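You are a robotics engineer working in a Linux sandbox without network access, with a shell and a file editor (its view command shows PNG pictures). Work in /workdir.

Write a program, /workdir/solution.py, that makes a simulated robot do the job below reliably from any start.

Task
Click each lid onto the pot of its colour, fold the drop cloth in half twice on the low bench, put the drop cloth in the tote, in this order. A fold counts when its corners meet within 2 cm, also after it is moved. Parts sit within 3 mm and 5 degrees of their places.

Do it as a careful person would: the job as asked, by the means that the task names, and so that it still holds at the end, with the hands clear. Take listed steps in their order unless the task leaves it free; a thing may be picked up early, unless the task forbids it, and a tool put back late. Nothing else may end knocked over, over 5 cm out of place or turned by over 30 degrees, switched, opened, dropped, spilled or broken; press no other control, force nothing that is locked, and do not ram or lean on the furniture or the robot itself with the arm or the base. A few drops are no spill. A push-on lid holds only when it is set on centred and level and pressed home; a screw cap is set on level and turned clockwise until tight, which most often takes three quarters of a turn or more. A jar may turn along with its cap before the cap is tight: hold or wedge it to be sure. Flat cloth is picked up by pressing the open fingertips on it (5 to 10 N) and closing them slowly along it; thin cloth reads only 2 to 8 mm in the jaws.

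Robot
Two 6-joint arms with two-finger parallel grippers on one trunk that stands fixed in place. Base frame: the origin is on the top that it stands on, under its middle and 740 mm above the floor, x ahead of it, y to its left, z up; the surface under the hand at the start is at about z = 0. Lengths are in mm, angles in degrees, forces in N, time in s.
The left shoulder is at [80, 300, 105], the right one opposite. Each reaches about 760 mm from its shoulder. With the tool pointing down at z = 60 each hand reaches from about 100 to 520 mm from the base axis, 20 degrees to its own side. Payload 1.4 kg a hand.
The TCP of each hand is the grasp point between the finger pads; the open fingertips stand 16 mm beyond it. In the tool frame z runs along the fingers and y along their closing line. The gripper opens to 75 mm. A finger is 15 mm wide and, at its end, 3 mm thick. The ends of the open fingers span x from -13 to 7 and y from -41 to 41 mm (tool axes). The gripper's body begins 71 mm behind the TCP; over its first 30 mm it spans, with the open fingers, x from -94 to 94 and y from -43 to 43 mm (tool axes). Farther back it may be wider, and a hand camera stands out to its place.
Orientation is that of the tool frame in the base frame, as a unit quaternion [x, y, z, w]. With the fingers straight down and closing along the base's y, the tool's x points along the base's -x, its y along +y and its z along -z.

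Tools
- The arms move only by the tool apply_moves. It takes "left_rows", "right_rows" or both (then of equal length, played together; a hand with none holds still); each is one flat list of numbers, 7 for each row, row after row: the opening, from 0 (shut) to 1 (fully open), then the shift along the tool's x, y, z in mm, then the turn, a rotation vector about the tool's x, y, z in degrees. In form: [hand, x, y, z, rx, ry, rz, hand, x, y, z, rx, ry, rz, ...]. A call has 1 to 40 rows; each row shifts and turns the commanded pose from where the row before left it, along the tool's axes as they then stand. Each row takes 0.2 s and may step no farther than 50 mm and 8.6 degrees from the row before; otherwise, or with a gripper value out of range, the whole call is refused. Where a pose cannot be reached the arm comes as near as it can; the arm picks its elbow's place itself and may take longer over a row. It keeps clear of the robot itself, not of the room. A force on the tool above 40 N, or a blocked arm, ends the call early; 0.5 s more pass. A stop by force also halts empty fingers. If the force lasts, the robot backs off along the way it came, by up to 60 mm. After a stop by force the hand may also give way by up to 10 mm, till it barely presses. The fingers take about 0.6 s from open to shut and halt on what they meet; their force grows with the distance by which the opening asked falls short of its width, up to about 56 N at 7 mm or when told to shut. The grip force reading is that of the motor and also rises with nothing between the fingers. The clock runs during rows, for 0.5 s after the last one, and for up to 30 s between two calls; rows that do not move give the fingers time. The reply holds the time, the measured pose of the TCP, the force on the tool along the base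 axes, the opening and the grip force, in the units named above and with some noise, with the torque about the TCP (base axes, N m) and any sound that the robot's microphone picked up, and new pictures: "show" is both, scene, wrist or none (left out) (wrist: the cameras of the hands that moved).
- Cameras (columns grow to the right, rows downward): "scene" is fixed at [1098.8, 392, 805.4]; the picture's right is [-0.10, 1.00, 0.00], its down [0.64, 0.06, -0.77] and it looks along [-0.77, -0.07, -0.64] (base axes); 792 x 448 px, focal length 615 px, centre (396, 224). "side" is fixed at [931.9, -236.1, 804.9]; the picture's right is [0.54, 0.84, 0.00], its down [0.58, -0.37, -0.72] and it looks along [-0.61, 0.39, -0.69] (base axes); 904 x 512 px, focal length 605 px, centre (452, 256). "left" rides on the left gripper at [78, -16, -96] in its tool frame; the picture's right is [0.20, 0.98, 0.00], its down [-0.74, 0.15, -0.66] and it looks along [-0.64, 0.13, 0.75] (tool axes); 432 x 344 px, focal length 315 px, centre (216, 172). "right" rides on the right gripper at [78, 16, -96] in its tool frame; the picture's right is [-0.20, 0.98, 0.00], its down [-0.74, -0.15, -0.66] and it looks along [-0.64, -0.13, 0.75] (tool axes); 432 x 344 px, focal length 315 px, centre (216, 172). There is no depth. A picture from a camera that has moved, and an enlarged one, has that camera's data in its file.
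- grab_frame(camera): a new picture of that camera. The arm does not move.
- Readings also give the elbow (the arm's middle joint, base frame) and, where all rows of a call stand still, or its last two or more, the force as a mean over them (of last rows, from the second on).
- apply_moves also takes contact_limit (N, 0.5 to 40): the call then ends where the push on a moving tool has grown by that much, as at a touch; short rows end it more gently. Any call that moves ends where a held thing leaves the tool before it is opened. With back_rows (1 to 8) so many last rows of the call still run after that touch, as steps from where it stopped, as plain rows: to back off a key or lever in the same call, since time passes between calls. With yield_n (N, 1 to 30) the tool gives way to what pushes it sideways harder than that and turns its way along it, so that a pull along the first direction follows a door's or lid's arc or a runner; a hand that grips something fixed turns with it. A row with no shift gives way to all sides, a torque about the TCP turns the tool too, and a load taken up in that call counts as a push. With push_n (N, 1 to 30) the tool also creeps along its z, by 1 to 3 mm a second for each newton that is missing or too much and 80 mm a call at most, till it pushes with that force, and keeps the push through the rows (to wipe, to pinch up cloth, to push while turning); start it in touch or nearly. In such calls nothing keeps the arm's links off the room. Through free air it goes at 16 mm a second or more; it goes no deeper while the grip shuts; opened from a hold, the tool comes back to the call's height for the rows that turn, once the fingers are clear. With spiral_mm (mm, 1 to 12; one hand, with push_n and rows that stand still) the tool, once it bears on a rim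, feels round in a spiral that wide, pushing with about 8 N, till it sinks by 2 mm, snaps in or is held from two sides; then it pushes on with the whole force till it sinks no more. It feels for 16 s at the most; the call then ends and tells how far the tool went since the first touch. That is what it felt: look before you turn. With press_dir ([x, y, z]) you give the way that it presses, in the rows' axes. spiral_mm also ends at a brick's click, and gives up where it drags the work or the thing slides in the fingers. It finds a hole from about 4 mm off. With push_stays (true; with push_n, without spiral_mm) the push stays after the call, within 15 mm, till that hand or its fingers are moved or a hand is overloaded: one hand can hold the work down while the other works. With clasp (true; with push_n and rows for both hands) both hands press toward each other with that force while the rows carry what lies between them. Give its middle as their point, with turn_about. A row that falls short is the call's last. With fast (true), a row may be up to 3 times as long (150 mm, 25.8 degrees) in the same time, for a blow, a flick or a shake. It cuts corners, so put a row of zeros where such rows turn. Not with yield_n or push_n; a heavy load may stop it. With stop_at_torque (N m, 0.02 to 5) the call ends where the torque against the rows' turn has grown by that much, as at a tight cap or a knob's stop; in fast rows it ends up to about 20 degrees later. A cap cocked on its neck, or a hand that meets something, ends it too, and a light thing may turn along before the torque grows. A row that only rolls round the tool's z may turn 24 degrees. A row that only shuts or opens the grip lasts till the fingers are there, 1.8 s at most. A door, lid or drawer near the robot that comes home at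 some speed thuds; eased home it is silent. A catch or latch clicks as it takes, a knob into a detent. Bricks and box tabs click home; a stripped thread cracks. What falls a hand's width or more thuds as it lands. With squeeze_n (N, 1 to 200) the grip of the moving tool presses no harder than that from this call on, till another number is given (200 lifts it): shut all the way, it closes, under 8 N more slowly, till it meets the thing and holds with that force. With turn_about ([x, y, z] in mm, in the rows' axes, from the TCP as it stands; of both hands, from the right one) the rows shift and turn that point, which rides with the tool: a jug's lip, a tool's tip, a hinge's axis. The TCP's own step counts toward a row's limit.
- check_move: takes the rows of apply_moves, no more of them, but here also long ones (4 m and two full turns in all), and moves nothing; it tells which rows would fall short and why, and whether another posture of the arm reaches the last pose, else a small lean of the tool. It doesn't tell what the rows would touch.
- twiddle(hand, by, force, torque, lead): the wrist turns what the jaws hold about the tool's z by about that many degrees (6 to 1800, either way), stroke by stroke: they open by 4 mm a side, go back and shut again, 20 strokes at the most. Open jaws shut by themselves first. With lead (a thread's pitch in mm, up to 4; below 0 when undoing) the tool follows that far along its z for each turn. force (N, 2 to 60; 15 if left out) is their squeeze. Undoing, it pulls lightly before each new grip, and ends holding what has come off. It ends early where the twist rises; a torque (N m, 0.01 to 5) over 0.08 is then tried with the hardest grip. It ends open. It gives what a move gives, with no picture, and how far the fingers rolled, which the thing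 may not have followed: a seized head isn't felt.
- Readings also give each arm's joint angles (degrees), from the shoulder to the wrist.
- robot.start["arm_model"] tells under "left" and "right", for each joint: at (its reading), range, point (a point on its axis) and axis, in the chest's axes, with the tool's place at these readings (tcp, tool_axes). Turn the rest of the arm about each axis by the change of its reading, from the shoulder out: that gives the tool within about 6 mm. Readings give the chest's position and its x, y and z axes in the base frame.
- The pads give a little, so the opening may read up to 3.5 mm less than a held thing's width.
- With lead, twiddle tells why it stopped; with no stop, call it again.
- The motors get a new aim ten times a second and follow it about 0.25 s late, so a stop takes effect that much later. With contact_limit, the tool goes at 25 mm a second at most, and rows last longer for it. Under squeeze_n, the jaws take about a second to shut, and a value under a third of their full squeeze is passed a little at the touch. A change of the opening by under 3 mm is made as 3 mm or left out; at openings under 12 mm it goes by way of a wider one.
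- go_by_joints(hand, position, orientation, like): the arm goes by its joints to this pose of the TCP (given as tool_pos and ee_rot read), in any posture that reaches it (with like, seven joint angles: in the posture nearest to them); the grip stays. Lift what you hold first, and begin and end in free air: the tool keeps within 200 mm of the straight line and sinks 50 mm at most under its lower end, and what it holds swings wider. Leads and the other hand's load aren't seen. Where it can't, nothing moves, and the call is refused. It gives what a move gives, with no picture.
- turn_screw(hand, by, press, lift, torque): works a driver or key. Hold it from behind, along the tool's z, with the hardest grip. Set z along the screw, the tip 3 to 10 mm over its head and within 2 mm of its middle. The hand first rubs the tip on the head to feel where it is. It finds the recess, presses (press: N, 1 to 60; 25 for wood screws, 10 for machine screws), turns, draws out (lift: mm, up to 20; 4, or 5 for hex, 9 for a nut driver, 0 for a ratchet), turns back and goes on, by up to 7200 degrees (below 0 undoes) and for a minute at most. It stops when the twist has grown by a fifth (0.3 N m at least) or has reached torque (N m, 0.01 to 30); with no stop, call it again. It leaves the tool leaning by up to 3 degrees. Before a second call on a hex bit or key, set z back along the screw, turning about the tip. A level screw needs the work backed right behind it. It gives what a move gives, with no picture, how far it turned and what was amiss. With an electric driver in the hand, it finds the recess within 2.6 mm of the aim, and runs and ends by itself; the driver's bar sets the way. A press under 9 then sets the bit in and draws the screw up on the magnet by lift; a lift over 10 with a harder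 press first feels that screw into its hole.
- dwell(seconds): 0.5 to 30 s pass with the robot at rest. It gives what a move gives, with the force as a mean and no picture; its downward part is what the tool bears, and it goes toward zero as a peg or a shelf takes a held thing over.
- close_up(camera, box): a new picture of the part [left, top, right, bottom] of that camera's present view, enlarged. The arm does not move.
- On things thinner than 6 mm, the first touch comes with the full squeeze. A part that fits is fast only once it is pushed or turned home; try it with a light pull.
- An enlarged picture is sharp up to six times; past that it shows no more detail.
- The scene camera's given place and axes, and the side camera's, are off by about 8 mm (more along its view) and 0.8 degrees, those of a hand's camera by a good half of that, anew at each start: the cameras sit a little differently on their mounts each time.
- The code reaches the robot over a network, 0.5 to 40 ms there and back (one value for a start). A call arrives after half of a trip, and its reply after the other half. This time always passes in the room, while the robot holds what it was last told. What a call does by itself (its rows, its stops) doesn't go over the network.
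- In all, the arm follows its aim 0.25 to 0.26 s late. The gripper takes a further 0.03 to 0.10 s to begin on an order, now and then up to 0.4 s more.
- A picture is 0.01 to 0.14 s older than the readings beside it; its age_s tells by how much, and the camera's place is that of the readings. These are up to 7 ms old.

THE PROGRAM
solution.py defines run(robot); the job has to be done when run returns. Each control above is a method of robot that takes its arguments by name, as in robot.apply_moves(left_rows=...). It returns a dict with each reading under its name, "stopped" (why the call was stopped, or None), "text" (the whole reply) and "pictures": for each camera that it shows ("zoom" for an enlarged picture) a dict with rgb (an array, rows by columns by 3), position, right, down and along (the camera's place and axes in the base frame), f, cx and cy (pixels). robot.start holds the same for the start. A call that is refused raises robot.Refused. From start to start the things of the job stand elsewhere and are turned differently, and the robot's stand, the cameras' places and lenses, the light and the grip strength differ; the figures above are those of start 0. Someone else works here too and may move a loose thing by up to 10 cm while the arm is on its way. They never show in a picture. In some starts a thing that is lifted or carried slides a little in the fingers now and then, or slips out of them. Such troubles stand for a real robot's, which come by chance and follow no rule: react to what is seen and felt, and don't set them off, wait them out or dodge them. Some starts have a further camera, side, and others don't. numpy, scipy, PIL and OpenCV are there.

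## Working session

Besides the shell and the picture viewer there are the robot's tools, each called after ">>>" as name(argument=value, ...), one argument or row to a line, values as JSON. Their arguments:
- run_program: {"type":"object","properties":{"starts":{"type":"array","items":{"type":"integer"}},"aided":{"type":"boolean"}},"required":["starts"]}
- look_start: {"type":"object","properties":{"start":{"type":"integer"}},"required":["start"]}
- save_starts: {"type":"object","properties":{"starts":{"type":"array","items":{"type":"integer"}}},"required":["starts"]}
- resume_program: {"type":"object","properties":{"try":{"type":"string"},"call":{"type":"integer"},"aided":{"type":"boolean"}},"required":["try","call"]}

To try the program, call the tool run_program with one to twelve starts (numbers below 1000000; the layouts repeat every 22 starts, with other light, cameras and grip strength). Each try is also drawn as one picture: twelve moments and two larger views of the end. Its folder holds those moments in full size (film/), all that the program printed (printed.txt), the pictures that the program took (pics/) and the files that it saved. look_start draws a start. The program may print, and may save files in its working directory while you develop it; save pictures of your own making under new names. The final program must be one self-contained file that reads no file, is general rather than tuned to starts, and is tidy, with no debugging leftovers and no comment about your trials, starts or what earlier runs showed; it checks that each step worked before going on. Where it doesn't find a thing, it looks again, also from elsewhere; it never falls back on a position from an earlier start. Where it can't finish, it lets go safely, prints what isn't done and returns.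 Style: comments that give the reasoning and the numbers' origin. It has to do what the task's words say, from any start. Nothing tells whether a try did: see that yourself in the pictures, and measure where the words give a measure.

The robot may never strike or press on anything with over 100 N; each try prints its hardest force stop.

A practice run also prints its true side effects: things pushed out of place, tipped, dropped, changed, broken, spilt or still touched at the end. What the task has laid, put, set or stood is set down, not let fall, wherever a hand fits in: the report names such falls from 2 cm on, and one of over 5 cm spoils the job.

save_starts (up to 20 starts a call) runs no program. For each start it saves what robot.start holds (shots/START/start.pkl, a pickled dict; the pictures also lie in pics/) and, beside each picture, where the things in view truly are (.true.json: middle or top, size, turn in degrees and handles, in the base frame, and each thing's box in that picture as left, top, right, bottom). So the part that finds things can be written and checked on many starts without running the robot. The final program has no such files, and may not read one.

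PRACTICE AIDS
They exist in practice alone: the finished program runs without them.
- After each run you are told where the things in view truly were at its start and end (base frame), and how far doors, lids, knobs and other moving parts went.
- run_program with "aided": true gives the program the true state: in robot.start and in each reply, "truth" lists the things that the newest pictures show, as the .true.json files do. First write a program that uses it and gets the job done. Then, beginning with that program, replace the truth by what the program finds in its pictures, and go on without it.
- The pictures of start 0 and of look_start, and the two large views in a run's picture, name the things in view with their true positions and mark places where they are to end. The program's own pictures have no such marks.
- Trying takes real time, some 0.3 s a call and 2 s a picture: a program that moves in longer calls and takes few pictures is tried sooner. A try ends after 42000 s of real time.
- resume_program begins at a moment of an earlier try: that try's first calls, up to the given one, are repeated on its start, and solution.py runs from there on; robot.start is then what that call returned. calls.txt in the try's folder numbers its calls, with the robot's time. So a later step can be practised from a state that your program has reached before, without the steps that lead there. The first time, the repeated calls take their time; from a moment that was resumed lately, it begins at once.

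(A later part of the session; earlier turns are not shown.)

>>> run_program(
  starts=[14,0],
  aided=true,
)

```text
start 14: the program ran to its end; ended at 84 s after 48 calls; force stops 0; side effects: none; picture: runs/017_start14/film.png
truly, at the start (base frame, mm): pot lid middle [505.0, -539.0, 19.0], turned 90.0 degrees; pot lid middle [606.0, -557.0, 17.0], turned -102.0 degrees; pot lid middle [336.0, -526.0, 19.0], turned 15.0 degrees; pot lid middle [433.0, -523.0, 19.0], turned -173.0 degrees; drop cloth middle [376.0, -151.0, 23.0], its own corners [[318.0, -49.0, 7.0], [354.0, -150.0, 1.0], [272.0, -235.0, 1.0], [443.0, -167.0, 43.0]], 15% lying open; low bench top [300.0, -120.0, 0.0], turned 90.0 degrees; tote top [470.0, 280.0, 4.0], turned 91.0 degrees; tote middle [470.0, 280.0, 30.0], turned 91.0 degrees; paint pot board middle [465.0, -485.0, 9.0], turned 90.0 degrees; paint pot strip middle [465.0, -449.0, 33.0], turned 90.0 degrees
truly, at the end (base frame, mm): pot lid middle [505.0, -539.0, 19.0], turned 90.0 degrees; pot lid middle [606.0, -557.0, 17.0], turned -102.0 degrees; pot lid middle [336.0, -526.0, 19.0], turned 15.0 degrees; pot lid middle [433.0, -523.0, 19.0], turned -173.0 degrees; drop cloth middle [376.0, -151.0, 23.0], its own corners [[318.0, -49.0, 7.0], [354.0, -150.0, 1.0], [272.0, -235.0, 1.0], [443.0, -167.0, 43.0]], 15% lying open; low bench top [300.0, -120.0, 0.0], turned 90.0 degrees; tote top [470.0, 280.0, 4.0], turned 91.0 degrees; tote middle [470.0, 280.0, 30.0], turned 91.0 degrees; paint pot strip middle [465.0, -449.0, 33.0], turned 90.0 degrees; paint pot board middle [465.0, -485.0, 9.0], turned 90.0 degrees
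 lid red [ 410.6 -530.7   18.5] [-22.4  -7.7  -0.5] tilt 7.0
 lid yellow [ 313.4 -531.4   18.8] [-22.6  -5.4  -0.2] tilt 0.0
 lid green [ 482.8 -546.9   17.6] [-22.2  -7.9  -1.4] tilt 0.0
 lid blue [ 584.3 -566.9   15.1] [-21.7  -9.9  -1.9] tilt 20.0
 pots {'green': [-126.3, -5.2], 'blue': [-55.9, -6.3], 'red': [84.8, -8.2], 'yellow': [14.3, -7.3]}
 tote [-11.8  -0.1  -3.9] -0.9237969917469115
left 9 rms 1.20 [ 0.1  0.9  0.1  2.1 -0.8 -2.1] [ 0.7  1.9  1.2 -0.5  0.3  0.2] [ 4.8  2.5 -7.2] [ 0.7 -0.4 -0.3] play [1.1 0.3 0.3 0.4 0.4 0.3]
right 10 rms 0.81 [-1.   0.3  0.2  4.8  1.3  2. ] [ 0.1  0.3 -0.1 -0.4 -0.3 -0.1] [ 5.4  4.3 -6.9] [-0.3 -0.   0.1] play [1.1 0.5 0.4 0.9 0.6 0.3]
scene [-15.6  -5.6  -3.7] [0.5 0.4 0.9] 11 rms 0.94
side [-17.    1.9  -6.7] [0.4 0.8 0.8] 9 rms 0.79
84.2 4.336507392

start 0: the program ran to its end; ended at 78 s after 48 calls; force stops 0; side effects: none; picture: runs/017_start0/film.png
truly, at the start (base frame, mm): pot lid middle [405.0, -89.0, 19.0], turned 90.0 degrees; pot lid middle [483.0, -112.0, 19.0], turned 87.0 degrees; pot lid middle [245.0, -89.0, 19.0], turned 90.0 degrees; pot lid middle [325.0, -89.0, 19.0], turned 90.0 degrees; drop cloth middle [383.0, 276.0, 29.0], its own corners [[292.0, 377.0, 1.0], [366.0, 292.0, 1.0], [316.0, 182.0, 6.0], [492.0, 251.0, 2.0]], 16% lying open; low bench top [200.0, 330.0, 0.0], turned 90.0 degrees; tote top [348.0, 734.0, 4.0], turned 92.0 degrees; paint pot board middle [365.0, -35.0, 9.0], turned 90.0 degrees; paint pot strip middle [365.0, 1.0, 33.0], turned 90.0 degrees
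truly, at the end (base frame, mm): pot lid middle [405.0, -89.0, 19.0], turned 90.0 degrees; pot lid middle [483.0, -112.0, 19.0], turned 87.0 degrees; pot lid middle [245.0, -89.0, 19.0], turned 90.0 degrees; pot lid middle [325.0, -89.0, 19.0], turned 90.0 degrees; drop cloth middle [383.0, 276.0, 29.0], its own corners [[292.0, 377.0, 1.0], [366.0, 292.0, 1.0], [316.0, 182.0, 6.0], [492.0, 251.0, 2.0]], 16% lying open; low bench top [200.0, 330.0, 0.0], turned 90.0 degrees; tote top [348.0, 734.0, 4.0], turned 92.0 degrees; paint pot strip middle [365.0, 1.0, 33.0], turned 90.0 degrees; tote middle [348.0, 734.0, 30.0], turned 92.0 degrees; paint pot board middle [365.0, -35.0, 9.0], turned 90.0 degrees
 lid red [341.  -79.8  18.1] [16.   9.2 -0.9] tilt 0.0
 lid yellow [260.9 -81.5  18.5] [15.9  7.5 -0.5] tilt 0.0
 lid green [421.  -78.   17.9] [16.  11.  -1.1] tilt 0.0
 lid blue [499.5 -99.1  17.6] [16.5 12.9 -1.4] tilt 0.0
 pots {'red': [118.7, 12.3], 'yellow': [48.7, 10.7], 'green': [-91.0, 7.7], 'blue': [-20.9, 9.1]}
 tote [-7.5 21.9 -3.7] 1.2148120763849448
left 10 rms 0.55 [ 1.1  1.  -0.8 -0.4  2.1 -1.6] [ 0.2  0.1  0.6  0.3  0.1 -0. ] [ 2.5  4.1 -9.3] [-0.3 -0.1 -0.4] play [0.6 0.2 0.2 0.4 0.4 0.4]
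right 10 rms 0.55 [ 1.3  0.5 -1.2 -4.3  1.4  1.8] [ 0.3 -0.  -0.  -0.8 -0.4  0.1] [-2.7 -3.   7.3] [ 0.3  0.  -0.5] play [1.  0.5 0.6 0.9 0.6 0.4]
scene [15.2  2.2 -1.8] [-0.2 -0.2 -1.7] 9 rms 0.71
side [24.5  7.1 -2.2] [ 0.3 -0.2 -1.2] 9 rms 0.72
77.5 4.948060672
```

```bash
cd /workdir/dev; python3 an5.py 017_start14 | grep -v lid;python3 an5.py 017_start0 | grep -v lid
```

```text
(np.float64(1259.8), np.float64(122.4), 3386)
(np.float64(1260.3), np.float64(121.9), 3386)
 pots {'green': [-126.3, -5.2], 'blue': [-55.9, -6.3], 'red': [84.8, -8.2], 'yellow': [14.3, -7.3]}
 tote [-11.8  -0.1  -3.9] -0.9227665070321365
left 9 rms 1.20 [ 0.1  0.9  0.1  2.1 -0.8 -2.1] [ 0.7  1.9  1.2 -0.5  0.3  0.2] [ 4.8  2.5 -7.2] [ 0.7 -0.4 -0.3] play [1.1 0.3 0.3 0.4 0.4 0.3]
right 10 rms 0.81 [-1.   0.3  0.1  4.8  1.3  2. ] [ 0.1  0.3 -0.1 -0.4 -0.3 -0.1] [ 5.5  4.3 -6.9] [-0.3 -0.   0.1] play [1.1 0.5 0.4 0.9 0.6 0.3]
scene [-15.6  -5.6  -3.7] [0.5 0.4 0.8] 11 rms 0.94
side [-17.    1.9  -6.7] [0.4 0.8 0.8] 9 rms 0.79
(np.float64(1681.2), np.float64(200.6), 3386)
 pots {'green': [-105.1, -0.0], 'blue': [-35.1, -0.0], 'red': [105.1, 0.0], 'yellow': [35.0, -0.0]}
 tote [-0.1  1.2 -4.1] -0.7421636411975499
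left 9 rms 1.28 [ 0.4  2.6 -1.6  1.5 -0.8 -2.3] [-0.3  0.2  0.2 -1.5  0.1 -0. ] [ 2.9 -0.6 -5.3] [ 0.3 -0.3 -0.3] play [0.9 0.3 0.3 0.3 0.4 0.4]
right 10 rms 1.25 [ 0.1  4.  -5.   6.1  1.2  1.5] [-1.6 -0.9  0.1 -1.1 -0.8  0.1] [ 7.1  4.2 -4.5] [-0.5 -0.3  0.5] play [1.6 0.5 0.6 1.6 0.7 0.7]
scene [ 7.1  4.  -2.1] [ 0.4 -0.1  0.2] 11 rms 1.02
side [-14.4  17.8 -12.9] [0.7 0.6 0.3] 9 rms 0.85
(np.float64(1328.8), np.float64(141.6), 5955)
(np.float64(1328.8), np.float64(141.6), 5955)
 pots {'red': [118.7, 12.3], 'yellow': [48.7, 10.8], 'green': [-91.0, 7.7], 'blue': [-20.9, 9.2]}
 tote [-7.5 21.9 -3.7] 1.217213376445173
left 10 rms 0.55 [ 1.1  1.  -0.8 -0.4  2.1 -1.6] [ 0.2  0.1  0.6  0.3  0.1 -0. ] [ 2.5  4.1 -9.3] [-0.3 -0.1 -0.4] play [0.6 0.2 0.2 0.4 0.4 0.4]
right 10 rms 0.55 [ 1.3  0.5 -1.2 -4.3  1.4  1.8] [ 0.3 -0.  -0.  -0.8 -0.4  0.1] [-2.7 -3.   7.3] [ 0.3  0.  -0.5] play [1.  0.5 0.6 0.9 0.6 0.4]
scene [15.2  2.2 -1.8] [-0.2 -0.2 -1.7] 9 rms 0.71
side [24.6  7.1 -2.1] [ 0.3 -0.2 -1.2] 9 rms 0.72
(np.float64(1919.2), np.float64(292.4), 5955)
 pots {'red': [104.9, 0.0], 'yellow': [35.0, 0.0], 'green': [-104.9, -0.1], 'blue': [-34.9, -0.0]}
 tote [ 0.1  1.4 -3.5] 0.057445858663925264
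left 10 rms 1.09 [-0.8  0.9 -1.1  0.5  2.  -1. ] [ 0.5  0.4  0.3 -0.5 -0.6  0.2] [ 2.   2.1 -8.6] [-0.5 -0.2 -0.5] play [1.3 0.4 0.6 1.  0.8 0.3]
right 10 rms 0.82 [ 1.  -2.7  4.2 -5.6  1.4  0.7] [ 0.9  1.9 -1.3 -2.2 -0.9  0.2] [-2.1 -0.7 -1. ] [ 0.4 -0.  -0.2] play [1.2 1.  0.6 0.9 1.  0.9]
scene [-9.9  9.8 14.4] [ 0.4  0.6 -0.7] 9 rms 0.95
side [3.  4.8 3.7] [ 0.2  0.3 -0.1] 9 rms 1.06
```

```bash
cd /workdir/dev; cat > an6.py <<'E'
import sys,os;os.environ['QUIET']='1'
from replay import *
g=runpy.run_path('/workdir/solution.py');globals().update(g)
r=Replay(sys.argv[1]);m=Surveyor(r);m.survey();T=r.start['truth']
s=[t for t in T if t['name']=='paint pot strip'][0]['centre']
for c,d in zip(('green','blue','yellow','red'),(-105,-35,35,105)):
    p=m.pots[c].pose;p.expected[:2]=s[0]+d,s[1];p.give[:2]=.1
t=[t for t in T if t['name']=='tote'][0]['top'];m.tote.pose.expected[:2]=t[:2];m.tote.pose.give[:2]=.3
shots=list({s.shot:0 for s in m.sightings if isinstance(s.shot,HandShot)})
for sh in shots: sh.play.give=np.ones(6)*5*DEG
m.refit(25)
for a in m.arms:
  print(a.name,a.errors.value[12:15],a.errors.value[15:]/DEG)
  for sh in shots:
    if sh.arm is a:
        p,R=a.forward(sh.reading);ss=[s for s in m.sightings if s.shot is sh]
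        print((sh.reading/DEG).round(),'dtcp',sh.tcp-p,'rot',to_rotvec(turn(2,-sh.reading[0])@sh.tool@R.T@turn(2,sh.reading[0]))/DEG,'dq',(sh.q-sh.reading)/DEG,len(ss),'%.2f'%np.sqrt(np.mean(np.concatenate([s.misfit()[0]**2 for s in ss]))))
E
python3 an6.py 017_start14;python3 an6.py 017_start0
```

```text
left [-0.1  1.7 -0.6] [ 0.2 -0.2 -0.1]
[ -9.  22. -21. -12.   8.  11.] dtcp [-7.2  0.2 -1.1] rot [-0.1  1.8 -1.4] dq [-0.1 -0.1  0.4  1.4 -0.3 -1.2] 2 0.54
[-25.  -7.   6. -20.  16. -46.] dtcp [-5.   2.4 -5.7] rot [ 0.3  2.  -1. ] dq [-0.1 -0.1  1.2  0.7 -0.  -1. ] 1 0.26
[-85. -22.  20. -47.  39. -58.] dtcp [ -3.7 -23.2 -23.1] rot [1.7 4.2 0.7] dq [-2.1  6.7 -0.2 -1.6  3.1  0.9] 4 0.70
[-65.  37. -51. -36.  24. -91.] dtcp [  3.9  -1.6 -22.1] rot [ 1.   3.2 -1.2] dq [ 0.4  0.1  3.9 -1.6 -0.5 -1.9] 6 1.22
[-22.  14. -26. -29. -30. -88.] dtcp [ -5.6  -7.1 -21.4] rot [ 0.3  1.2 -0.7] dq [-1.3 -1.6  6.6 -4.   0.6  0.4] 4 0.95
[ 36. -16.  13. -13. -31. -97.] dtcp [-1.6  2.8 -1.2] rot [-1.3  1.7 -1.5] dq [ 2.1  2.4 -1.8  3.2 -2.1 -3.8] 1 0.20
[-45.  -5.  15. -61. -33.  42.] dtcp [ -5.9  -1.5 -41.9] rot [-1.  -1.1  0.7] dq [ -0.8  -1.4  12.1 -13.    0.6   2. ] 4 1.77
[-49.  41. -50. -43. -28.  68.] dtcp [  3.3   3.9 -19.5] rot [ 1.   1.5 -0.8] dq [ 0.6  0.   3.1 -0.9 -0.5 -1.8] 4 0.54
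[-43. -26.  24. -26.  40.  70.] dtcp [-6.3  4.  -5.8] rot [ 0.2  2.4 -1.7] dq [-0.1 -0.7  1.1  0.7 -0.5 -2. ] 1 0.23
right [ 4.4  4.3 -6.7] [-0.3  0.2  0.3]
[-39.  29. -28. -11.  13. -65.] dtcp [-0.3 10.5 -2.5] rot [2.7 4.4 1.6] dq [ 0.1  3.4 -4.   5.2  2.8  1.2] 8 1.02
[-38. -21.  29. -53.  21. -87.] dtcp [  4.7  10.6 -15.8] rot [-0.4  3.9  1.9] dq [ 2.2  2.5 -0.4  1.8 -0.4  0. ] 7 0.77
[ 44.   5.  -6. -55.  24. -80.] dtcp [  5.1 -10.3 -19.4] rot [-1.7  4.2  1.1] dq [-1.7  1.9 -1.4  5.   1.1  3.3] 1 0.16
[ 33. -22.   9. -28.  26.   8.] dtcp [ -5.3 -13.8  -9.6] rot [-0.9  3.6  1.6] dq [-2.4  0.9 -0.4  5.   1.7  4.1] 1 0.25
[ 28. -20.  26. -22. -42. -31.] dtcp [ 2.5 -7.2 -8.4] rot [0.1 6.2 2.2] dq [-2.1  2.9 -0.2 -0.2  1.1  5.6] 4 0.49
[ 82.  32. -45. -19. -38.   6.] dtcp [ 11.7 -13.2 -13.8] rot [-0.4  7.2  1.3] dq [-1.8  1.6 -0.5  3.8  1.1  3.7] 1 0.27
[  0.  14.  -8. -24. -37.  72.] dtcp [  3.6   2.9 -12.8] rot [1.3 4.7 1.9] dq [-0.   2.8 -2.   2.8  1.8  1.8] 6 0.70
[ 55.  -3.   3. -57.  -5.  96.] dtcp [  8.6 -10.8 -23.8] rot [-1.1  5.2  1.6] dq [-2.8  1.1  0.8  3.1  2.8  3.6] 1 0.10
[ 19.  25. -45. -14.  36.  86.] dtcp [ -4.6  -9.3 -11.8] rot [-0.1  3.1  1.3] dq [-1.3  1.4 -1.1  4.4  1.3  2.8] 1 0.11
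[-52. -25.  10. -15.   9.  91.] dtcp [ 12.8  22.1 -14.4] rot [0.3 3.9 2.4] dq [ 6.7  0.2  1.6  1.4 -1.6 -4.1] 6 0.57
left [ 1.5  3.2 -7.4] [-0.1 -0.3 -0.1]
[-42.  29. -33.  -9.  -6. -39.] dtcp [ 2.7 -1.2  2. ] rot [ 3.  -0.4 -1. ] dq [-1.1  0.4 -0.9  0.2  3.  -0.6] 9 0.49
[-31.   4.  -2. -20. -20. -61.] dtcp [ 0.9 -2.  -0.4] rot [ 2.8 -0.9 -0.9] dq [-1.6 -0.3  0.5 -0.9  2.9 -0.2] 7 0.53
[-26. -17.  24. -34. -28. -73.] dtcp [ 2.2 -1.8 -1.1] rot [ 2.5 -0.9 -0.5] dq [-1.7 -0.1  0.3 -1.   2.7 -0.1] 5 0.50
[ 33.   5.  -3. -30.  34. -86.] dtcp [-3.6 -4.6  6.9] rot [ 1.8  0.5 -1.2] dq [-0.7 -1.6  1.   0.2  1.3 -1.5] 1 0.14
[104.  -9.  15. -21. -42. -95.] dtcp [-17.   -4.2  -4.1] rot [ 2.  -0.3 -1.3] dq [ 3.1  1.3 -1.   3.5  0.9 -6.3] 1 0.20
[ 63. -26.  29. -52. -24.  81.] dtcp [-8.2 -8.3 -3.4] rot [ 2.  -0.5  0.2] dq [-0.  -2.7  1.5  1.3  1.4 -1.6] 1 0.08
[ 13. -16.   3.  -6.  33.  68.] dtcp [-10.   -8.5   2.8] rot [ 1.8  0.2 -1. ] dq [-3.2 -1.8  0.8  2.3  2.4  1.8] 1 0.10
[-28. -13.  -3.  -7. -29.  66.] dtcp [-2.9 -4.  -5.5] rot [ 3.3 -0.9 -0.4] dq [-3.3 -0.6  0.5 -1.3  4.3  1.5] 6 0.38
[-83. -23.   6.  -6.  20.  39.] dtcp [ 2.  -2.3 -1.2] rot [ 2.6  0.  -0.8] dq [-1.9  0.2  0.6 -0.7  2.9  0. ] 7 0.39
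[ 59.  22. -37.  -6.  -6.  74.] dtcp [-4.7 -6.6  1.7] rot [ 2.   0.5 -1.4] dq [-0.6 -0.6 -0.3  1.5  1.5 -1.5] 1 0.17
right [-2.9 -2.7  6.4] [ 0.  -0.   0.3]
[ 39.  12.  -9. -13.  -6. -95.] dtcp [-6.6 15.2  6.3] rot [ 0.4 -4.4  2.3] dq [ 2.3 -2.8  2.9 -4.5  0.3 -0. ] 8 0.50
[ 13. -14.  15. -19.  31. -94.] dtcp [-10.4   8.3   9.8] rot [-0.5 -7.2  2.3] dq [ 2.6 -5.3  3.2 -5.1 -0.7 -0.1] 7 0.59
[ 30.   1.  -1. -12.   3.  -7.] dtcp [-3.5 13.1  2.6] rot [ 0.  -5.5  2.4] dq [ 2.7 -4.   3.8 -5.2 -0.2 -0.3] 6 0.50
[ 12. -15.   7.  -5.  25.   5.] dtcp [-2.4  8.3  4.8] rot [-0.  -7.   2.4] dq [ 2.7 -5.   2.8 -4.8 -0.3 -0.2] 7 0.44
[33. 10. -6. -8.  7. 50.] dtcp [-2.9 14.   0.8] rot [ 0.6 -5.7  2.2] dq [ 2.2 -4.4  4.8 -6.2  0.5 -0. ] 7 0.50
[ 5. -0.  1. -5. 23. 84.] dtcp [2.1 6.1 5.5] rot [ 0.7 -6.8  2.5] dq [ 0.7 -5.   4.2 -5.2  0.9  1.8] 8 0.49
[ -4. -12.  19. -20.  32.  95.] dtcp [ 0.8  2.  10.7] rot [ 0.2 -7.1  2.3] dq [-0.2 -5.1  3.2 -3.8  0.9  2.7] 8 0.56
[ 56. -19.  29. -32. -31.  81.] dtcp [-13.   16.7   6.1] rot [-0.2 -3.3  2.3] dq [ 5.2 -1.3  0.4 -0.8 -1.4 -2.9] 7 0.49
[ 67. -18.  24. -21. -33. -15.] dtcp [-14.9  21.1   0.7] rot [ 0.1 -2.9  1.9] dq [ 5.9  0.8 -0.7 -0.6 -1.  -4.6] 8 0.56
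[ 68.   5.  -9.  -3. -31. -22.] dtcp [-16.3  22.   -3.1] rot [ 0.3 -3.3  2.3] dq [ 4.5 -0.   0.5 -2.5 -0.1 -2.5] 7 0.57
```

```bash
cd /workdir/dev; cat > an7.py <<'E'
import sys,os;os.environ['QUIET']='1'
from replay import *
g=runpy.run_path('/workdir/solution.py');globals().update(g)
r=Replay(sys.argv[1]);m=Surveyor(r);m.survey();T=r.start['truth']
def cost(m):
    c=sum(np.log(1+s.misfit()[0]**2).sum() for s in m.sightings)
    U={u for s in m.sightings for u in (*s.shot.twists,*s.body.twists)}
    return '%.0f %.0f'%(c,sum((((u.value-u.expected)/u.give)**2).sum() for u in U))
print('free',cost(m))
s=[t for t in T if t['name']=='paint pot strip'][0]['centre']
for c,d in zip(('green','blue','yellow','red'),(-105,-35,35,105)):
    p=m.pots[c].pose;p.expected[:2]=s[0]+d,s[1];p.give[:2]=.3
t=[t for t in T if t['name']=='tote'][0]['top'];m.tote.pose.expected[:2]=t[:2];m.tote.pose.give[:2]=.5
for a in m.arms: a.X=Unknown(np.ones(15)*1e-6)
def update(self):
    errors=self.arm.errors;X=self.arm.X.value
    self.q = self.arm.true_angles(self.reading) - [self.slack, 0, 0, 0, 0, 0] + self.play.value
    points, axes, tool = self.arm.chain(self.q)
    B=from_rotvec(X[3:6]);b=self.arm.base
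    points=(points-b)@B.T+b+X[:3];axes=axes@B.T;self.tool=B@tool
    r1=B@turn(2,self.q[0]);r4=r1@turn(1,self.q[1:4].sum())
    points[1:]+=r1@X[6:9];points[4:]+=r4@X[9:12];points[6]+=self.tool@X[12:15]
    self.tcp = points[6]
    self.place = self.tcp + self.tool @ (self.mount[0] + errors.value[12:15])
    self.axes = self.mount[1] @ (self.tool @ from_rotvec(errors.value[15:])).T
    joints = turns(axes, points[:6])
    self.twists = {self.play: joints, errors: np.hstack([joints, joints * (self.reading - USUAL_POSTURE),shifts(self.tool.T), turns(self.tool.T, self.place)]),
      self.arm.X:np.hstack([shifts(np.eye(3)),turns(np.eye(3),b+X[:3]),shifts(r1.T),shifts(r4.T),shifts(self.tool.T)])}
HandShot.update=update
Fingers.twists=property(lambda s:{u:t*((np.arange(t.shape[1])<12)|(t.shape[1]==15)) for u,t in s.shot.twists.items()})
for s in m.sightings: s.shot.update()
for name,give in (('none',[0,0,0,0,0]),('base shift',[15,0,0,0,0]),('base shift+tilt',[15,1*DEG,0,0,0]),('link1',[0,0,15,0,0]),('link4',[0,0,0,15,0]),('tool',[0,0,0,0,15]),('all',[15,DEG,8,8,8])):
    for a in m.arms: a.X.give=np.repeat(give,3)+1e-6
    m.refit(15);print(name,cost(m))
    if name in('base shift','base shift+tilt','all'):
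      for a in m.arms:
        e=a.errors.value;X=a.X.value;print('   ',a.name,X[:3],X[3:6]/DEG,X[6:],'|',e[:6]/DEG,e[6:12]/DEG,e[12:15],e[15:]/DEG)
      print('   ',[(c.value[:3],c.value[3:]/DEG) for c in m.cameras.values()])
E
python3 an7.py 017_start14;python3 an7.py 017_start0
```

```text
free 1260 122
none 1618 225
base shift 1255 114
    left [ 6.4 -4.7  0.4] [ 0. -0.  0.] [-0.  0.  0. -0.  0.  0.  0. -0. -0.] | [ 1.   1.1  0.4  1.2 -0.8 -2.5] [ 0.4  0.3 -0.1 -1.2  0.4  0.1] [ 5.3  0.9 -7.6] [ 0.4 -0.5 -0.4]
    right [ 22.2   0.9 -13.1] [-0. -0. -0.] [-0.  0. -0. -0.  0.  0. -0. -0. -0.] | [-0.4  0.  -2.   7.   1.4  2.2] [ 0.2 -0.  -0.4 -0.8 -0.2 -0.2] [ 5.9  4.  -8.7] [-0.2 -0.1  0.2]
    [(array([ 3.4,  3.8, -2.6]), array([0.4, 0.1, 0.1])), (array([-12.1,  13.5, -13.6]), array([0.4, 0.5, 0.3]))]
base shift+tilt 1216 87
    left [0.8 2.9 3.9] [ 0.5 -1.5  0. ] [ 0.  0.  0. -0.  0.  0.  0.  0.  0.] | [ 0.2  2.4  0.6  0.2 -1.2 -1.1] [-0.3 -0.4 -0.1  0.6 -0.2  0. ] [ 1.8  0.3 -4.5] [ 0.3 -0.1 -0.3]
    right [ 21.2  -0.1 -11.6] [-0.  -0.8 -0. ] [-0. -0. -0. -0. -0.  0. -0. -0. -0.] | [-0.2  0.2 -1.3  6.5  1.4  2.4] [ 0.1  0.2 -0.2 -0.7 -0.5 -0.2] [ 4.8  4.5 -6.7] [-0.3 -0.   0.5]
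    [(array([ 2.6,  3.3, -2.1]), array([0.3, 0.1, 0.1])), (array([-11.8,  10.8, -13.2]), array([0.3, 0.5, 0.3]))]
link1 1483 215
link4 1606 218
tool 1602 214
all 1187 76
    left [ 0.9 -0.2  3.9] [ 0.1 -1.1  0. ] [ 10.1   0.2   1.1 -13.8   0.2   2.1   3.9  -0.9  -2.8] | [ 0.4  2.6 -0.3  0.5 -0.9 -1.2] [-0.1 -0.7 -0.4 -0.1  0.1  0. ] [ 0.1  2.4 -0.5] [ 0.4 -0.3  0. ]
    right [23.7 -0.2 -9.5] [-0.1 -0.6 -0. ] [-2.8  0.  -2.8 -1.8  0.  -2.  -0.3 -0.7 -4.6] | [-0.3  0.5 -1.5  6.1  1.4  2.3] [ 0.3 -0.1 -0.2 -0.4 -0.1 -0.2] [ 4.7  4.4 -6.6] [-0.3  0.   0.3]
    [(array([ 1.5,  1.7, -1.8]), array([0.2, 0.2, 0.1])), (array([-10.8,  10.1, -12.9]), array([0.2, 0.4, 0.4]))]
free 1329 142
none 1835 329
base shift 1326 121
    left [-0.6 -7.6 -2.2] [-0. -0. -0.] [-0.  0. -0. -0.  0. -0.  0. -0. -0.] | [-0.4 -0.   0.2 -0.2  2.1 -1.5] [ 0.2  0.4  0.3  0.1 -0.2 -0.1] [  4.3   3.1 -11.2] [-0.4 -0.3 -0.3]
    right [-22.    4.4   0.8] [-0. -0. -0.] [-0.  0.  0. -0.  0. -0.  0.  0.  0.] | [-1.   0.1 -0.2 -4.6  1.4  3. ] [ 0.3  0.  -0.3 -1.  -0.4  0. ] [-2.2 -2.4  6.1] [ 0.3 -0.  -0.1]
    [(array([-13.7,   8.6,  14.5]), array([ 0.3,  0.8, -0.7])), (array([1.1, 6. , 5.3]), array([ 0.3,  0.4, -0. ]))]
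base shift+tilt 1306 89
    left [-1.4 -7.7 -3. ] [-0.  -0.5 -0. ] [-0.  0. -0. -0.  0. -0.  0.  0. -0.] | [-0.3  0.1  0.3 -0.3  2.1 -1.6] [ 0.2  0.3  0.1 -0.1 -0.3 -0.1] [  3.8   3.1 -10.9] [-0.3 -0.2 -0.4]
    right [-22.    2.1   1. ] [-0.6 -0.4 -0.1] [ 0.  0.  0.  0.  0. -0.  0.  0.  0.] | [-0.8  0.1 -0.  -5.   1.7  2.7] [ 0.3 -0.2 -0.3 -0.8 -0.2  0. ] [-2.  -2.6  6.2] [ 0.2 -0.1 -0.1]
    [(array([-12.9,   5.4,  15.3]), array([ 0.1,  0.7, -0.7])), (array([0.6, 3.8, 5.8]), array([ 0.2,  0.4, -0.1]))]
link1 1719 285
link4 1705 260
tool 1809 328
all 1285 83
    left [-2.3 -8.1  0.9] [ 0.  -0.5 -0.1] [-0.3  1.   0.3  0.9  1.  -5.5  3.   1.4 -2.7] | [-0.5 -0.2  0.2  0.2  2.  -1.2] [ 0.1  0.5  0.1 -0.5 -0.4 -0.1] [ 1.4  2.5 -7.3] [-0.4 -0.3 -0.2]
    right [-23.7   0.6   0. ] [-0.5 -0.3 -0.1] [1.2 0.4 0.1 2.7 0.4 0.1 0.4 0.8 1.8] | [-0.8 -0.3 -0.2 -4.5  1.7  3.2] [ 0.3  0.1 -0.2 -0.8 -0.3  0. ] [-2.7 -2.4  6.6] [ 0.2 -0.1  0.3]
    [(array([-13.4,   6.3,  15.1]), array([ 0.2,  0.7, -0.7])), (array([0.7, 4.3, 5.6]), array([ 0.2,  0.4, -0.1]))]
```

```bash
cd /workdir; python3 - <<'E'
s=open('src/a_core.py').read()
s=s.replace('''        self.base = np.array([60.0, 300 * self.side, 105])
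''','')
s=s.replace('''        # Joint offsets (6), their slopes over the angle (6), and the shift (3) and
        # turn (3) of the camera on its mount: all found by the survey.
        self.errors = Unknown(np.repeat([3 * DEG, DEG, 4, 0.5 * DEG], [6, 6, 3, 3]))
''','''        # Found by the survey: joint offsets (6), their slopes over the angle (6), the shift (3)
        # and turn (3) of the camera on its mount, and the TCP's error in the usual posture (3).
        # That error is small however large the offsets are, so they shift the base against it.
        self.errors = Unknown(np.repeat([3 * DEG, 0.7 * DEG, 5, 0.5 * DEG, 5], [6, 6, 3, 3, 3]))
        self.lever = np.zeros((3, 6))
        self.lever = self.jacobian(USUAL_POSTURE, self.forward(USUAL_POSTURE)[0])
''')
s=s.replace('''    def read(self, reply):
        place = np.array(reply[self.name + "_tool_pos"], float)
''','''    @property
    def drift(self):
        return self.errors.value[18:] - self.lever @ self.errors.value[:6]

    @property
    def base(self):
        return self.drift + [60, 300 * self.side, 105]

    def read(self, reply):
        place = reply[self.name + "_tool_pos"] + self.drift
''')
s=s.replace("USUAL_POSTURE = np.array([0, 15, -5, -20, 0, 0]) * DEG","USUAL_POSTURE = np.array([0, 22, -10, -12, 0, 0]) * DEG")
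s=s.replace('''        shoulder = self.base + SHOULDER_OUT * r1[..., 0]''','''        base = self.base
        shoulder = base + SHOULDER_OUT * r1[..., 0]''').replace("points = [self.base + 0 * wrist","points = [base + 0 * wrist")
open('src/a_core.py','w').write(s)
s=open('src/c_sight.py').read()
s=s.replace("self.mount = (self.told[0] - place) @ tool,","self.mount = (self.told[0] + arm.drift - place) @ tool,")
s=s.replace("from_rotvec(errors.value[15:])","from_rotvec(errors.value[15:18])")
s=s.replace('''            [joints, joints * (self.reading - USUAL_POSTURE),
             shifts(self.tool.T), turns(self.tool.T, self.place)])}''','''            [joints - shifts(self.arm.lever.T), joints * (self.reading - USUAL_POSTURE),
             shifts(self.tool.T), turns(self.tool.T, self.place), shifts(np.eye(3))])}''')
open('src/c_sight.py','w').write(s)
s=open('src/d_survey.py').read()
s=s.replace('''        return {unknown: twist * (np.arange(twist.shape[1]) < 12)
                for unknown, twist in self.shot.twists.items()}''','''        twists = {unknown: twist.copy() for unknown, twist in self.shot.twists.items()}
        twists[self.shot.arm.errors][:, 12:18] = 0  # the mount moves the camera alone
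        return twists''')
open('src/d_survey.py','w').write(s)
s=open('exp/e2.py').read()
s=s.replace("e[15:]/DEG,","e[15:18]/DEG,e[18:],")
open('exp/e2.py','w').write(s)
E
python3 build.py exp/e2.py; cd dev; cat > an8.py <<'E'
import sys,os;os.environ['QUIET']='1'
from replay import *
g=runpy.run_path('/workdir/solution.py');globals().update(g)
def resurvey(prefix):
    "the survey's fit on the recorded pictures, whatever the moves were"
    rec=records(prefix)
    class R: start=rec[0][2]
    m=Surveyor(R);shots={a:[] for a in m.arms};fixed=[];done=False
    for name,k,r in rec[1:]:
        if name=='apply_moves':
            old={a:a.reading for a in m.arms};m.take(r)
            for a in m.arms: a.slack=np.clip(a.slack+4*(a.reading[0]-old[a][0]),-BACKLASH,BACKLASH)
        for c,p in r['pictures'].items():
            if name=='grab_frame': fixed.append(FixedShot(p,m.cameras[c],m.arms))
            elif name=='close_up': fixed.append(FixedShot(p,m.cameras[k['camera']],m.arms))
            else:
                if not done:
                    done=True;b=densest(fixed[:2],("red","yellow","green"),110);t=densest(fixed[:2],("blue",),90)
                    for sh in fixed[2:4]: m.add_shot(sh,45/sh.mm_per_pixel(b),b)
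                    m.tote=max((seek_tote(sh,t) for sh in fixed[4:6]),key=lambda p:p[1])[0]
                    for sh in fixed[4:6]:
                        for reach in (20,10,4):
                            seen=match_all(sh,[m.tote],reach/sh.mm_per_pixel(t));adjust(m.sightings+seen,[m.tote.pose,*m.cameras.values()],2)
                        m.sightings+=seen
                a=getattr(m,c);sh=HandShot(p,a,m.other(a))
                if m.add_shot(sh,70 if len(shots[a])<2 else 35): shots[a].append(sh)
    for a in m.arms: m.sightings+=sight_fingers(shots[a])
    m.rematch();[l.settle() for l in m.lids.values()];m.rematch()
    return m,R.start['truth']
if __name__=='__main__':
  for pre in sys.argv[1:]:
    m,T=resurvey(pre);report(m,T)
    rows=[]
    for s in m.sightings:
        if isinstance(s.body,Fingers): continue
        r=s.misfit()[0]*s.noise;k=s.shot.mm_per_pixel(s.body.place)
        for z in np.unique(s.points[:,2]):
            i=s.points[:,2]==z;rows.append((type(s.body).__name__,z,k,np.median(r[i]),r[i].std(),s.body.colour))
    for key in sorted({r[:2] for r in rows}):
        print(key[0],key[1],end=': ')
        for lo,hi in((0,.7),(.7,1.1),(1.1,1.7),(1.7,9)):
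            x=np.array([r[2:5] for r in rows if r[:2]==key and lo<r[2]<=hi]).reshape(-1,3)
            print('n%2d px %5.2f mm %5.2f sd %.2f |'%(len(x),*( (x[:,1].mean(),(x[:,1]*x[:,0]).mean(),x[:,2].mean()) if len(x) else (0,0,0))),end=' ')
        print()
E
python3 an8.py 017_start14 017_start0
```

```text
(no output)
```

```bash
cd /workdir/dev; sed -i "s/globals().update(g)/globals().update({k:v for k,v in g.items() if k[:2]!='__'})/" an8.py; python3 an8.py 017_start14 017_start0
```

```text
 lid red [ 431.3 -527.2   18.5] [-1.7 -4.2 -0.5] tilt 8.0
 lid yellow [ 334.2 -529.4   18.5] [-1.8 -3.4 -0.5] tilt 0.0
 lid green [ 503.8 -542.2   17.7] [-1.2 -3.2 -1.3] tilt 0.0
 lid blue [ 605.4 -560.5   15.5] [-0.6 -3.5 -1.5] tilt 20.0
 pots {'green': [-106.8, -3.0], 'blue': [-36.6, -3.1], 'red': [104.0, -2.7], 'yellow': [33.7, -2.9]}
 tote [-6.   3.5 -4.1] 0.13423614035598064
left 9 rms 1.19 [ 1.3  1.5  0.8  0.5 -0.8 -2.4] [ 0.6  0.5  0.2 -0.8  0.5  0.2] [ 5.3  1.3 -7.6] [ 0.4 -0.5 -0.4] [-5.3  2.4 -5.6] play [0.7 0.3 0.3 0.4 0.4 0.3]
right 10 rms 0.76 [-0.2  0.2 -2.3  6.8  1.4  2.6] [ 0.4 -0.2 -0.5 -0.9 -0.2 -0.2] [ 5.7  4.3 -8. ] [-0.2 -0.1  0.4] [-0.5 -0.8 -0.4] play [1.6 0.3 0.2 0.3 0.5 0.3]
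scene [ 0.2  2.  -6.9] [ 0.3  0.1 -0.1] 11 rms 0.91
side [ -4.1   7.3 -16.3] [0.2 0.1 0.2] 9 rms 0.77
Lid 1.4: n 0 px  0.00 mm  0.00 sd 0.00 | n 9 px  0.22 mm  0.21 sd 0.71 | n13 px  0.31 mm  0.41 sd 0.65 | n10 px -0.18 mm -0.57 sd 0.32 | 
Lid 13.0: n 0 px  0.00 mm  0.00 sd 0.00 | n 9 px  0.12 mm  0.12 sd 0.23 | n13 px  0.14 mm  0.20 sd 0.22 | n10 px -0.31 mm -0.79 sd 0.38 | 
Pot 9.25: n 0 px  0.00 mm  0.00 sd 0.00 | n 8 px -0.65 mm -0.62 sd 0.17 | n14 px -0.40 mm -0.60 sd 0.26 | n 8 px -0.55 mm -1.18 sd 0.29 | 
Pot 26.4: n 0 px  0.00 mm  0.00 sd 0.00 | n 8 px -0.55 mm -0.53 sd 0.23 | n14 px -0.07 mm -0.12 sd 0.22 | n 8 px -0.28 mm -0.61 sd 0.12 | 
Pot 34.4: n 0 px  0.00 mm  0.00 sd 0.00 | n10 px -1.07 mm -1.03 sd 0.53 | n13 px -0.79 mm -1.22 sd 0.55 | n 4 px -2.27 mm -5.12 sd 0.47 | 
Pot 42.0: n 0 px  0.00 mm  0.00 sd 0.00 | n10 px -0.45 mm -0.41 sd 0.37 | n14 px -0.07 mm -0.09 sd 0.18 | n 4 px  0.67 mm  1.50 sd 0.21 | 
Tote 0.0: n 0 px  0.00 mm  0.00 sd 0.00 | n 1 px  0.10 mm  0.10 sd 0.48 | n 7 px  0.14 mm  0.19 sd 0.35 | n 3 px  0.27 mm  0.50 sd 0.13 | 
Tote 60.0: n 0 px  0.00 mm  0.00 sd 0.00 | n 2 px  0.22 mm  0.21 sd 0.50 | n 7 px  0.04 mm  0.06 sd 0.30 | n 2 px  0.12 mm  0.24 sd 0.25 | 
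 lid red [325.7 -88.9  18.2] [ 0.7  0.1 -0.8] tilt 0.0
 lid yellow [245.6 -89.1  18.6] [ 0.6 -0.1 -0.4] tilt 0.0
 lid green [405.6 -88.5  18. ] [ 0.6  0.5 -1. ] tilt 0.0
 lid blue [ 483.7 -111.    17.7] [ 0.7  1.  -1.3] tilt 0.0
 pots {'red': [104.8, 0.5], 'yellow': [34.9, 0.2], 'green': [-104.6, -0.3], 'blue': [-34.7, -0.1]}
 tote [-8.   8.7 -3.8] 0.19329549457812334
left 10 rms 0.51 [ 0.1  0.8 -1.3  0.3  2.1 -1.8] [ 0.2  0.2  0.6  0.3  0.  -0.1] [  3.    3.4 -10.1] [-0.3 -0.1 -0.4] [-2.3  1.3 -2.9] play [0.7 0.2 0.2 0.4 0.5 0.4]
right 10 rms 0.54 [-0.4  0.2  0.2 -5.2  1.4  2.9] [-0.  -0.  -0.2 -0.7 -0.4  0. ] [-1.5 -3.   5.7] [ 0.2 -0.1 -0.2] [ 1.1  1.8 -2.8] play [0.6 0.3 0.6 0.8 0.5 0.3]
scene [-7.1 -0.6  9.2] [-0.   0.5 -1. ] 9 rms 0.64
side [0.7 6.3 3.6] [ 0.4  0.4 -0.4] 9 rms 0.72
Lid 1.4: n 0 px  0.00 mm  0.00 sd 0.00 | n23 px  0.04 mm  0.03 sd 0.41 | n26 px -0.01 mm -0.01 sd 0.37 | n 2 px -0.01 mm  0.02 sd 0.30 | 
Lid 13.0: n 0 px  0.00 mm  0.00 sd 0.00 | n27 px -0.03 mm -0.03 sd 0.18 | n27 px  0.06 mm  0.08 sd 0.17 | n 2 px  0.14 mm  0.28 sd 0.27 | 
Pot 9.25: n 0 px  0.00 mm  0.00 sd 0.00 | n24 px -0.42 mm -0.43 sd 0.23 | n31 px -0.25 mm -0.31 sd 0.19 | n 1 px -0.09 mm -0.16 sd 0.24 | 
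Pot 26.4: n 0 px  0.00 mm  0.00 sd 0.00 | n23 px -0.82 mm -0.83 sd 0.22 | n30 px -0.59 mm -0.76 sd 0.16 | n 1 px -0.22 mm -0.40 sd 0.22 | 
Pot 34.4: n 0 px  0.00 mm  0.00 sd 0.00 | n27 px -0.37 mm -0.36 sd 0.39 | n29 px -0.05 mm -0.04 sd 0.26 | n 1 px  0.16 mm  0.29 sd 0.09 | 
Pot 42.0: n 0 px  0.00 mm  0.00 sd 0.00 | n27 px -0.49 mm -0.48 sd 0.19 | n29 px -0.30 mm -0.36 sd 0.15 | n 1 px  0.38 mm  0.68 sd 0.05 | 
Tote 0.0: n 0 px  0.00 mm  0.00 sd 0.00 | n 0 px  0.00 mm  0.00 sd 0.00 | n 6 px  0.08 mm  0.09 sd 0.45 | n 4 px  0.10 mm  0.23 sd 0.76 | 
Tote 60.0: n 0 px  0.00 mm  0.00 sd 0.00 | n 0 px  0.00 mm  0.00 sd 0.00 | n 6 px  0.13 mm  0.16 sd 0.32 | n 4 px -0.01 mm -0.10 sd 0.56 | 
```

```bash
cd /workdir; python3 - <<'E'
s=open('src/c_sight.py').read()
s=s.replace("21.25, 18.5, 42.0, 34.4, (9.25, 26.4)","21.25, 18.9, 42.0, 34.4, (8.8, 27.0)")
s=s.replace("< 6 * DEG:","< 11 * DEG:")
s=s.replace('''    sighting = Sighting(shot, body, local[good], found[good], normals[good], max(1.0, reach / 4))''','''    # From afar, blur runs neighbouring edges together.
    noise = max(1.0, reach / 4, (shot.mm_per_pixel(body.place) / 1.4) ** 2)
    sighting = Sighting(shot, body, local[good], found[good], normals[good], noise)''')
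open('src/c_sight.py','w').write(s)
s=open('src/d_survey.py').read()
s=s.replace("norm(target - arm.base) < 1000]","norm(target - arm.base) < 1200]")
open('src/d_survey.py','w').write(s)
s=open('src/a_core.py').read()
s=s.replace('''        return (q - offset + slope * USUAL_POSTURE) / (1 + slope)''','''        return (q - self.local - offset + slope * USUAL_POSTURE) / (1 + slope)''')
s=s.replace('''        return self.true_angles(self.reading) - [self.slack, 0, 0, 0, 0, 0]''','''        return self.true_angles(self.reading) + self.local - [self.slack, 0, 0, 0, 0, 0]''')
s=s.replace("        self.slack = 0.0\n","        self.local = np.zeros(6)  # what the latest close look adds to the error model\n        self.slack = 0.0\n")
open('src/a_core.py','w').write(s)
s=open('src/b_motion.py').read()
a=s.index("    def nudge(");b=s.index("    def settle(")
s=s[:a]+'''    def nudge(self, arm, shift):
        """A small, exact shift of the fingertips by the three big joints. A joint that turns
        back must first wind its spring through the friction; that is done in parts, so that
        it does not overshoot."""
        step = np.linalg.solve(arm.jacobian(arm.q, arm.tip)[:, :3], shift)
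        step[np.abs(step) < 0.04 * DEG] = 0
        way, most = np.sign(step), arm.friction(arm.q)[:3] + [BACKLASH, 0, 0]
        wound = way * arm.lead[:3] / most
        lead = np.where(way == 0, arm.lead[:3], way * most * np.clip(wound + 0.2, 0.5, 1))
        start, before = arm.aim, arm.reading
        aim = start + np.r_[0.9 * step + lead - arm.lead[:3], 0, 0, 0]
        played = self.send({arm: [start + (aim - start) * t for t in (0.5, 0.85, 1, 1)]})
        moved = (arm.reading - before)[:3]
        slack = np.clip(arm.slack + moved[0], -BACKLASH, BACKLASH)
        moved[0] -= slack - arm.slack
        arm.slack = slack
        arm.lead[:3] = np.where(way * moved > 0.05 * DEG, way * most,
                                np.clip(lead + 0.9 * step, -most, most))
        return played

'''+s[b:]
s=s.replace('''    # -- free travel''','''    def bear(self, arm, force, rest_aim, rows=3):
        """Winds the joints' springs so that the fingertips push with just this force. A
        plain shift of the soft arm into the work would also drag it sideways."""
        aim = rest_aim + arm.jacobian(arm.q, arm.tip).T @ force / STIFFNESS
        return self.send({arm: np.linspace(arm.aim, aim, rows + 1)[1:]})

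    # -- free travel''')
open('src/b_motion.py','w').write(s)
E
cat > src/e_lids.py <<'E'


# ----------------------------------------------------------------------------
# The lids
# ----------------------------------------------------------------------------

LID_JAW = 64.0  # 7 mm of air on each side of a lid, and still clear of its neighbours
RIM = BOARD_TOP + Pot.HEIGHT


def lid_grip(foot, axes, yaw, lean):
    """Fingertip place and tool axes that hold a lid by its wall, the tips 2 mm above its
    foot. The pads' middle line slants 15 degrees to the tool."""
    ahead = 5 * np.tan(np.asarray(lean) - 15 * DEG)[..., None]
    return foot + (along(yaw) * ahead + 2 * UP) @ axes.T, axes @ tool_axes(yaw, lean)


class LidFitter(Surveyor):
    def look_closely(self, arm, reach=12, held=None):
        """A picture that ties the arm to the pots and lids right where it is."""
        shot = self.hand_shot(arm)
        shot.play.value[:] = shot.play.expected[:] = arm.local
        shot.update()
        if held:
            held.ride(shot)
        found = self.align(shot, reach, [held] if held else [])
        if found:
            arm.local = shot.play.value.copy()
        return shot, found

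    def plan_lid(self, lid, pot):
        """The arm, the lean and the two yaws with the most room at the lid and at the pot."""
        yaws = np.arange(-180, 180, 10) * DEG
        best = None
        for arm in self.arms:
            for lean in np.arange(-20, 41, 5) * DEG:
                costs = []
                for foot, axes, ignore in ((lid.place, lid.axes, [lid]),
                                           (at_height(pot.place, RIM - 8), np.eye(3), [lid, pot])):
                    tip, tool = lid_grip(foot, axes, yaws, lean + 0 * yaws)
                    q = np.array([arm.for_tip(tip + up * UP, tool) for up in (0, 30, 70 - foot[2])])
                    room = arm.room_in_joints(q).min(0) / DEG
                    gap = self.clearance(arm, q[0], LID_JAW, ignore, bench=False)
                    cost = np.maximum(12 - room, 0) + np.maximum(10 - gap, 0)
                    cost += 2 * np.abs(q[0, :, 4]) + 1.5 * np.abs(q[0, :, 5])
                    costs.append(np.where((room > 2.5) & (gap > 2), cost, np.inf))
                total = costs[0][:, None] + costs[1] + np.abs(wrap(yaws[:, None] - yaws))
                pick, place = np.unravel_index(total.argmin(), total.shape)
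                cost = total.min() + abs(lean / DEG - 5) / 4
                if np.isfinite(cost) and (best is None or cost < best[0]):
                    best = cost, arm, lean, yaws[pick], yaws[place]
        if best is None:
            raise Trouble(f"the {lid.colour} lid lies out of reach")
        return best[1:]

    def check_lid(self, arm, lid):
        """Whether the lid still lies where it was seen; its pose is refined on the way."""
        shot, found = self.look_closely(arm)
        lid.pose.expected[:] = lid.pose.value
        lid.pose.give[:5] = np.minimum(lid.pose.give[:5], [1, 1, 0.6, 1.5 * DEG, 1.5 * DEG])
        sightings = lock_on(shot, [lid], [lid.pose], (10, 5, 3), self.bodies)
        print('   check',len(found),lid.place,lid.pose.value[3:5]/DEG,'q %.2f'%quality(sightings),'local',arm.local/DEG*10)
        return quality(sightings) > 0.5

    def pick_lid(self, arm, lid, yaw, lean):
        self.set_jaws({arm: LID_JAW})
        tip, tool = lid_grip(lid.place, lid.axes, yaw, lean)
        self.travel(arm, arm.for_tip(tip + 45 * lid.axes[:, 2], tool))
        for above in (17, 3):
            if not self.check_lid(arm, lid):
                raise Trouble(f"the {lid.colour} lid has been moved")
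            tip, tool = lid_grip(lid.place, lid.axes, yaw, lean)
            goal = tip + above * lid.axes[:, 2]
            self.straight(arm, goal - tool @ TIP, tool, speed=50)
            print('   down',arm.tip-goal)
        self.settle(arm, tip, 1.5)
        print('   at',arm.tip-tip)
        held = HeldLid(lid, arm)
        self.set_jaws({arm: 0}, 5)
        self.wait(arm, 1)
        print('   grip',arm.opening,arm.squeeze)
        if not 42 < arm.opening < 53:
            raise Trouble(f"the {lid.colour} lid was missed")
        return held

    def centre_lid(self, arm, held, pot, gap):
        """Looks, and gives the shift that brings the lid's foot this far above the rim."""
        shot, found = self.look_closely(arm, 8, held)
        sure = held.measure(shot)
        if sure < 0.4 or arm.opening < 42:
            raise Trouble(f"the {held.colour} lid has slipped out")
        pot.pose.expected[:] = pot.pose.value
        pot.pose.give[:2] = 0.3
        seen = lock_on(shot, [pot], [pot.pose], (4, 3), [*self.bodies, held])
        shift = at_height(pot.place, RIM + gap) - held.place
        print('   centre',len(found),'q %.2f %.2f'%(sure,quality(seen)),'in hand',held.grip[0],'tilt',held.axes[:2,2]/DEG,'shift',shift,pot.place)
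        return shift

    def over_pot(self, arm, held, pot, yaw, gap):
        """The hand's pose that holds the lid level, this far above the rim."""
        foot, axes = held.grip
        tool = axes.T
        tool = turn(2, yaw + np.pi / 2 - heading(tool[:, 1])) @ tool
        return at_height(pot.place, RIM + gap) - tool @ foot, tool

    def fit_lid(self, colour):
        lid, pot = self.lids[colour], self.pots[colour]
        arm, lean, yaw, pot_yaw = self.plan_lid(lid, pot)
        print(colour,arm.name,lean/DEG,yaw/DEG,pot_yaw/DEG)
        held = self.pick_lid(arm, lid, yaw, lean)
        del self.lids[colour]
        self.things = self.bodies
        place, tool = arm.pose
        raised = place + (RIM + 14 + 25 * norm(lid.axes[:2, 2]) - lid.place[2]) * UP, tool
        lines = pose_line(arm.pose, raised), pose_line(raised, self.over_pot(arm, held, pot, pot_yaw, 16))
        self.follow({arm: np.vstack([arm.inverse(*line) for line in lines])}, 90)
        self.centre_lid(arm, held, pot, 16)
        self.straight(arm, *self.over_pot(arm, held, pot, pot_yaw, 6), speed=30)
        for _ in range(5):
            shift = self.centre_lid(arm, held, pot, 4)
            if norm(shift[:2]) < 0.7 and abs(shift[2]) < 3:
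                break
            self.settle(arm, arm.tip + shift * [1, 1, abs(shift[2]) > 2], 0.5)
        self.straight(arm, arm.pose[0] + (shift[2] - 9) * UP, speed=15)
        self.centre_lid(arm, held, pot, 0)
        rest = arm.aim
        for force in (4, 8, 12, 16, 20, 24, 28):
            ok=self.bear(arm, -force * UP, rest)
            print('   press',force,arm.tip,self.reply[arm.name+'_force'],self.sounds)
            if 'click' in self.reply['text'].lower() or not ok:
                break
        self.bear(arm, 0 * UP, rest)
        self.centre_lid(arm, held, pot, 0)
        self.set_jaws({arm: LID_JAW - 4}, 3)
        self.straight(arm, arm.pose[0] + 30 * UP, speed=60)
        self.centre_lid2(arm, held, pot)

    def centre_lid2(self, arm, held, pot):
        lid = Lid(held.colour, held.place, [2, 2, 3, 3*DEG, 3*DEG, 1e-4])
        shot, found = self.look_closely(arm, 8)
        s = lock_on(shot, [lid], [lid.pose], (8, 4, 3), self.bodies)
        print('   seated',lid.place-pot.place,lid.pose.value[3:5]/DEG,quality(s))
        self.capped.append(lid)
        self.things = self.bodies


class HeldLid(Lid):
    """A lid in the fingers; grip is its foot and axes in the tool's frame."""

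    def __init__(self, lid, arm):
        super().__init__(lid.colour, lid.place, [1.5, 1.5, 1.5, 2 * DEG, 2 * DEG, 1e-4])
        place, tool = arm.pose
        # Shutting centres the lid between the pads.
        self.grip = (lid.place - place) @ tool * [1, 0, 1], tool.T @ lid.axes

    def ride(self, shot):
        axis = shot.tool @ self.grip[1][:, 2]
        tilt = np.cross(UP, axis)
        self.pose.expected[:] = np.r_[shot.tcp + shot.tool @ self.grip[0],
                                      unit(tilt) * np.arccos(np.clip(axis[2], -1, 1))]
        self.pose.value[:] = self.pose.expected

    def measure(self, shot):
        self.ride(shot)
        sure = quality(lock_on(shot, [self], [self.pose], (16, 8, 4, 3)))
        if sure > 0.4:
            self.grip = (self.place - shot.tcp) @ shot.tool, shot.tool.T @ self.axes
        return sure
E
python3 - <<'E'
s=open('/workdir/src/d_survey.py').read()
s=s.replace("def align(self, shot, reach):","def align(self, shot, reach, others=()):")
s=s.replace("[r for r in (12, 8, 5, 3) if r <= reach])","[r for r in (12, 8, 5, 3) if r <= reach], others)")
s=s.replace("self.pots, self.lids, self.tote = {}, {}, None","self.pots, self.lids, self.capped, self.tote = {}, {}, [], None")
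s=s.replace("return [*self.pots.values(), *self.lids.values(), *([self.tote] if self.tote else [])]","return [*self.pots.values(), *self.lids.values(), *self.capped,\n                *([self.tote] if self.tote else [])]")
open('/workdir/src/d_survey.py','w').write(s)
E
cat > exp/e3.py <<'E'
LOG=[]
_follow=Mover.follow
def follow(self,paths,*a,**k):
    r=_follow(self,paths,*a,**k)
    for arm in paths: LOG.append((arm.name,arm.reading,arm.aim,arm.lead.copy(),arm.friction(arm.q),a,k))
    pickle.dump(LOG,open('log.pkl','wb'));return r
Mover.follow=follow
def main(robot):
    m=LidFitter(robot);m.survey()
    for c in sorted(m.pots,key=lambda c:m.pots[c].place[0]): m.fit_lid(c)
E
python3 build.py exp/e3.py
```

```text
(no output)
```

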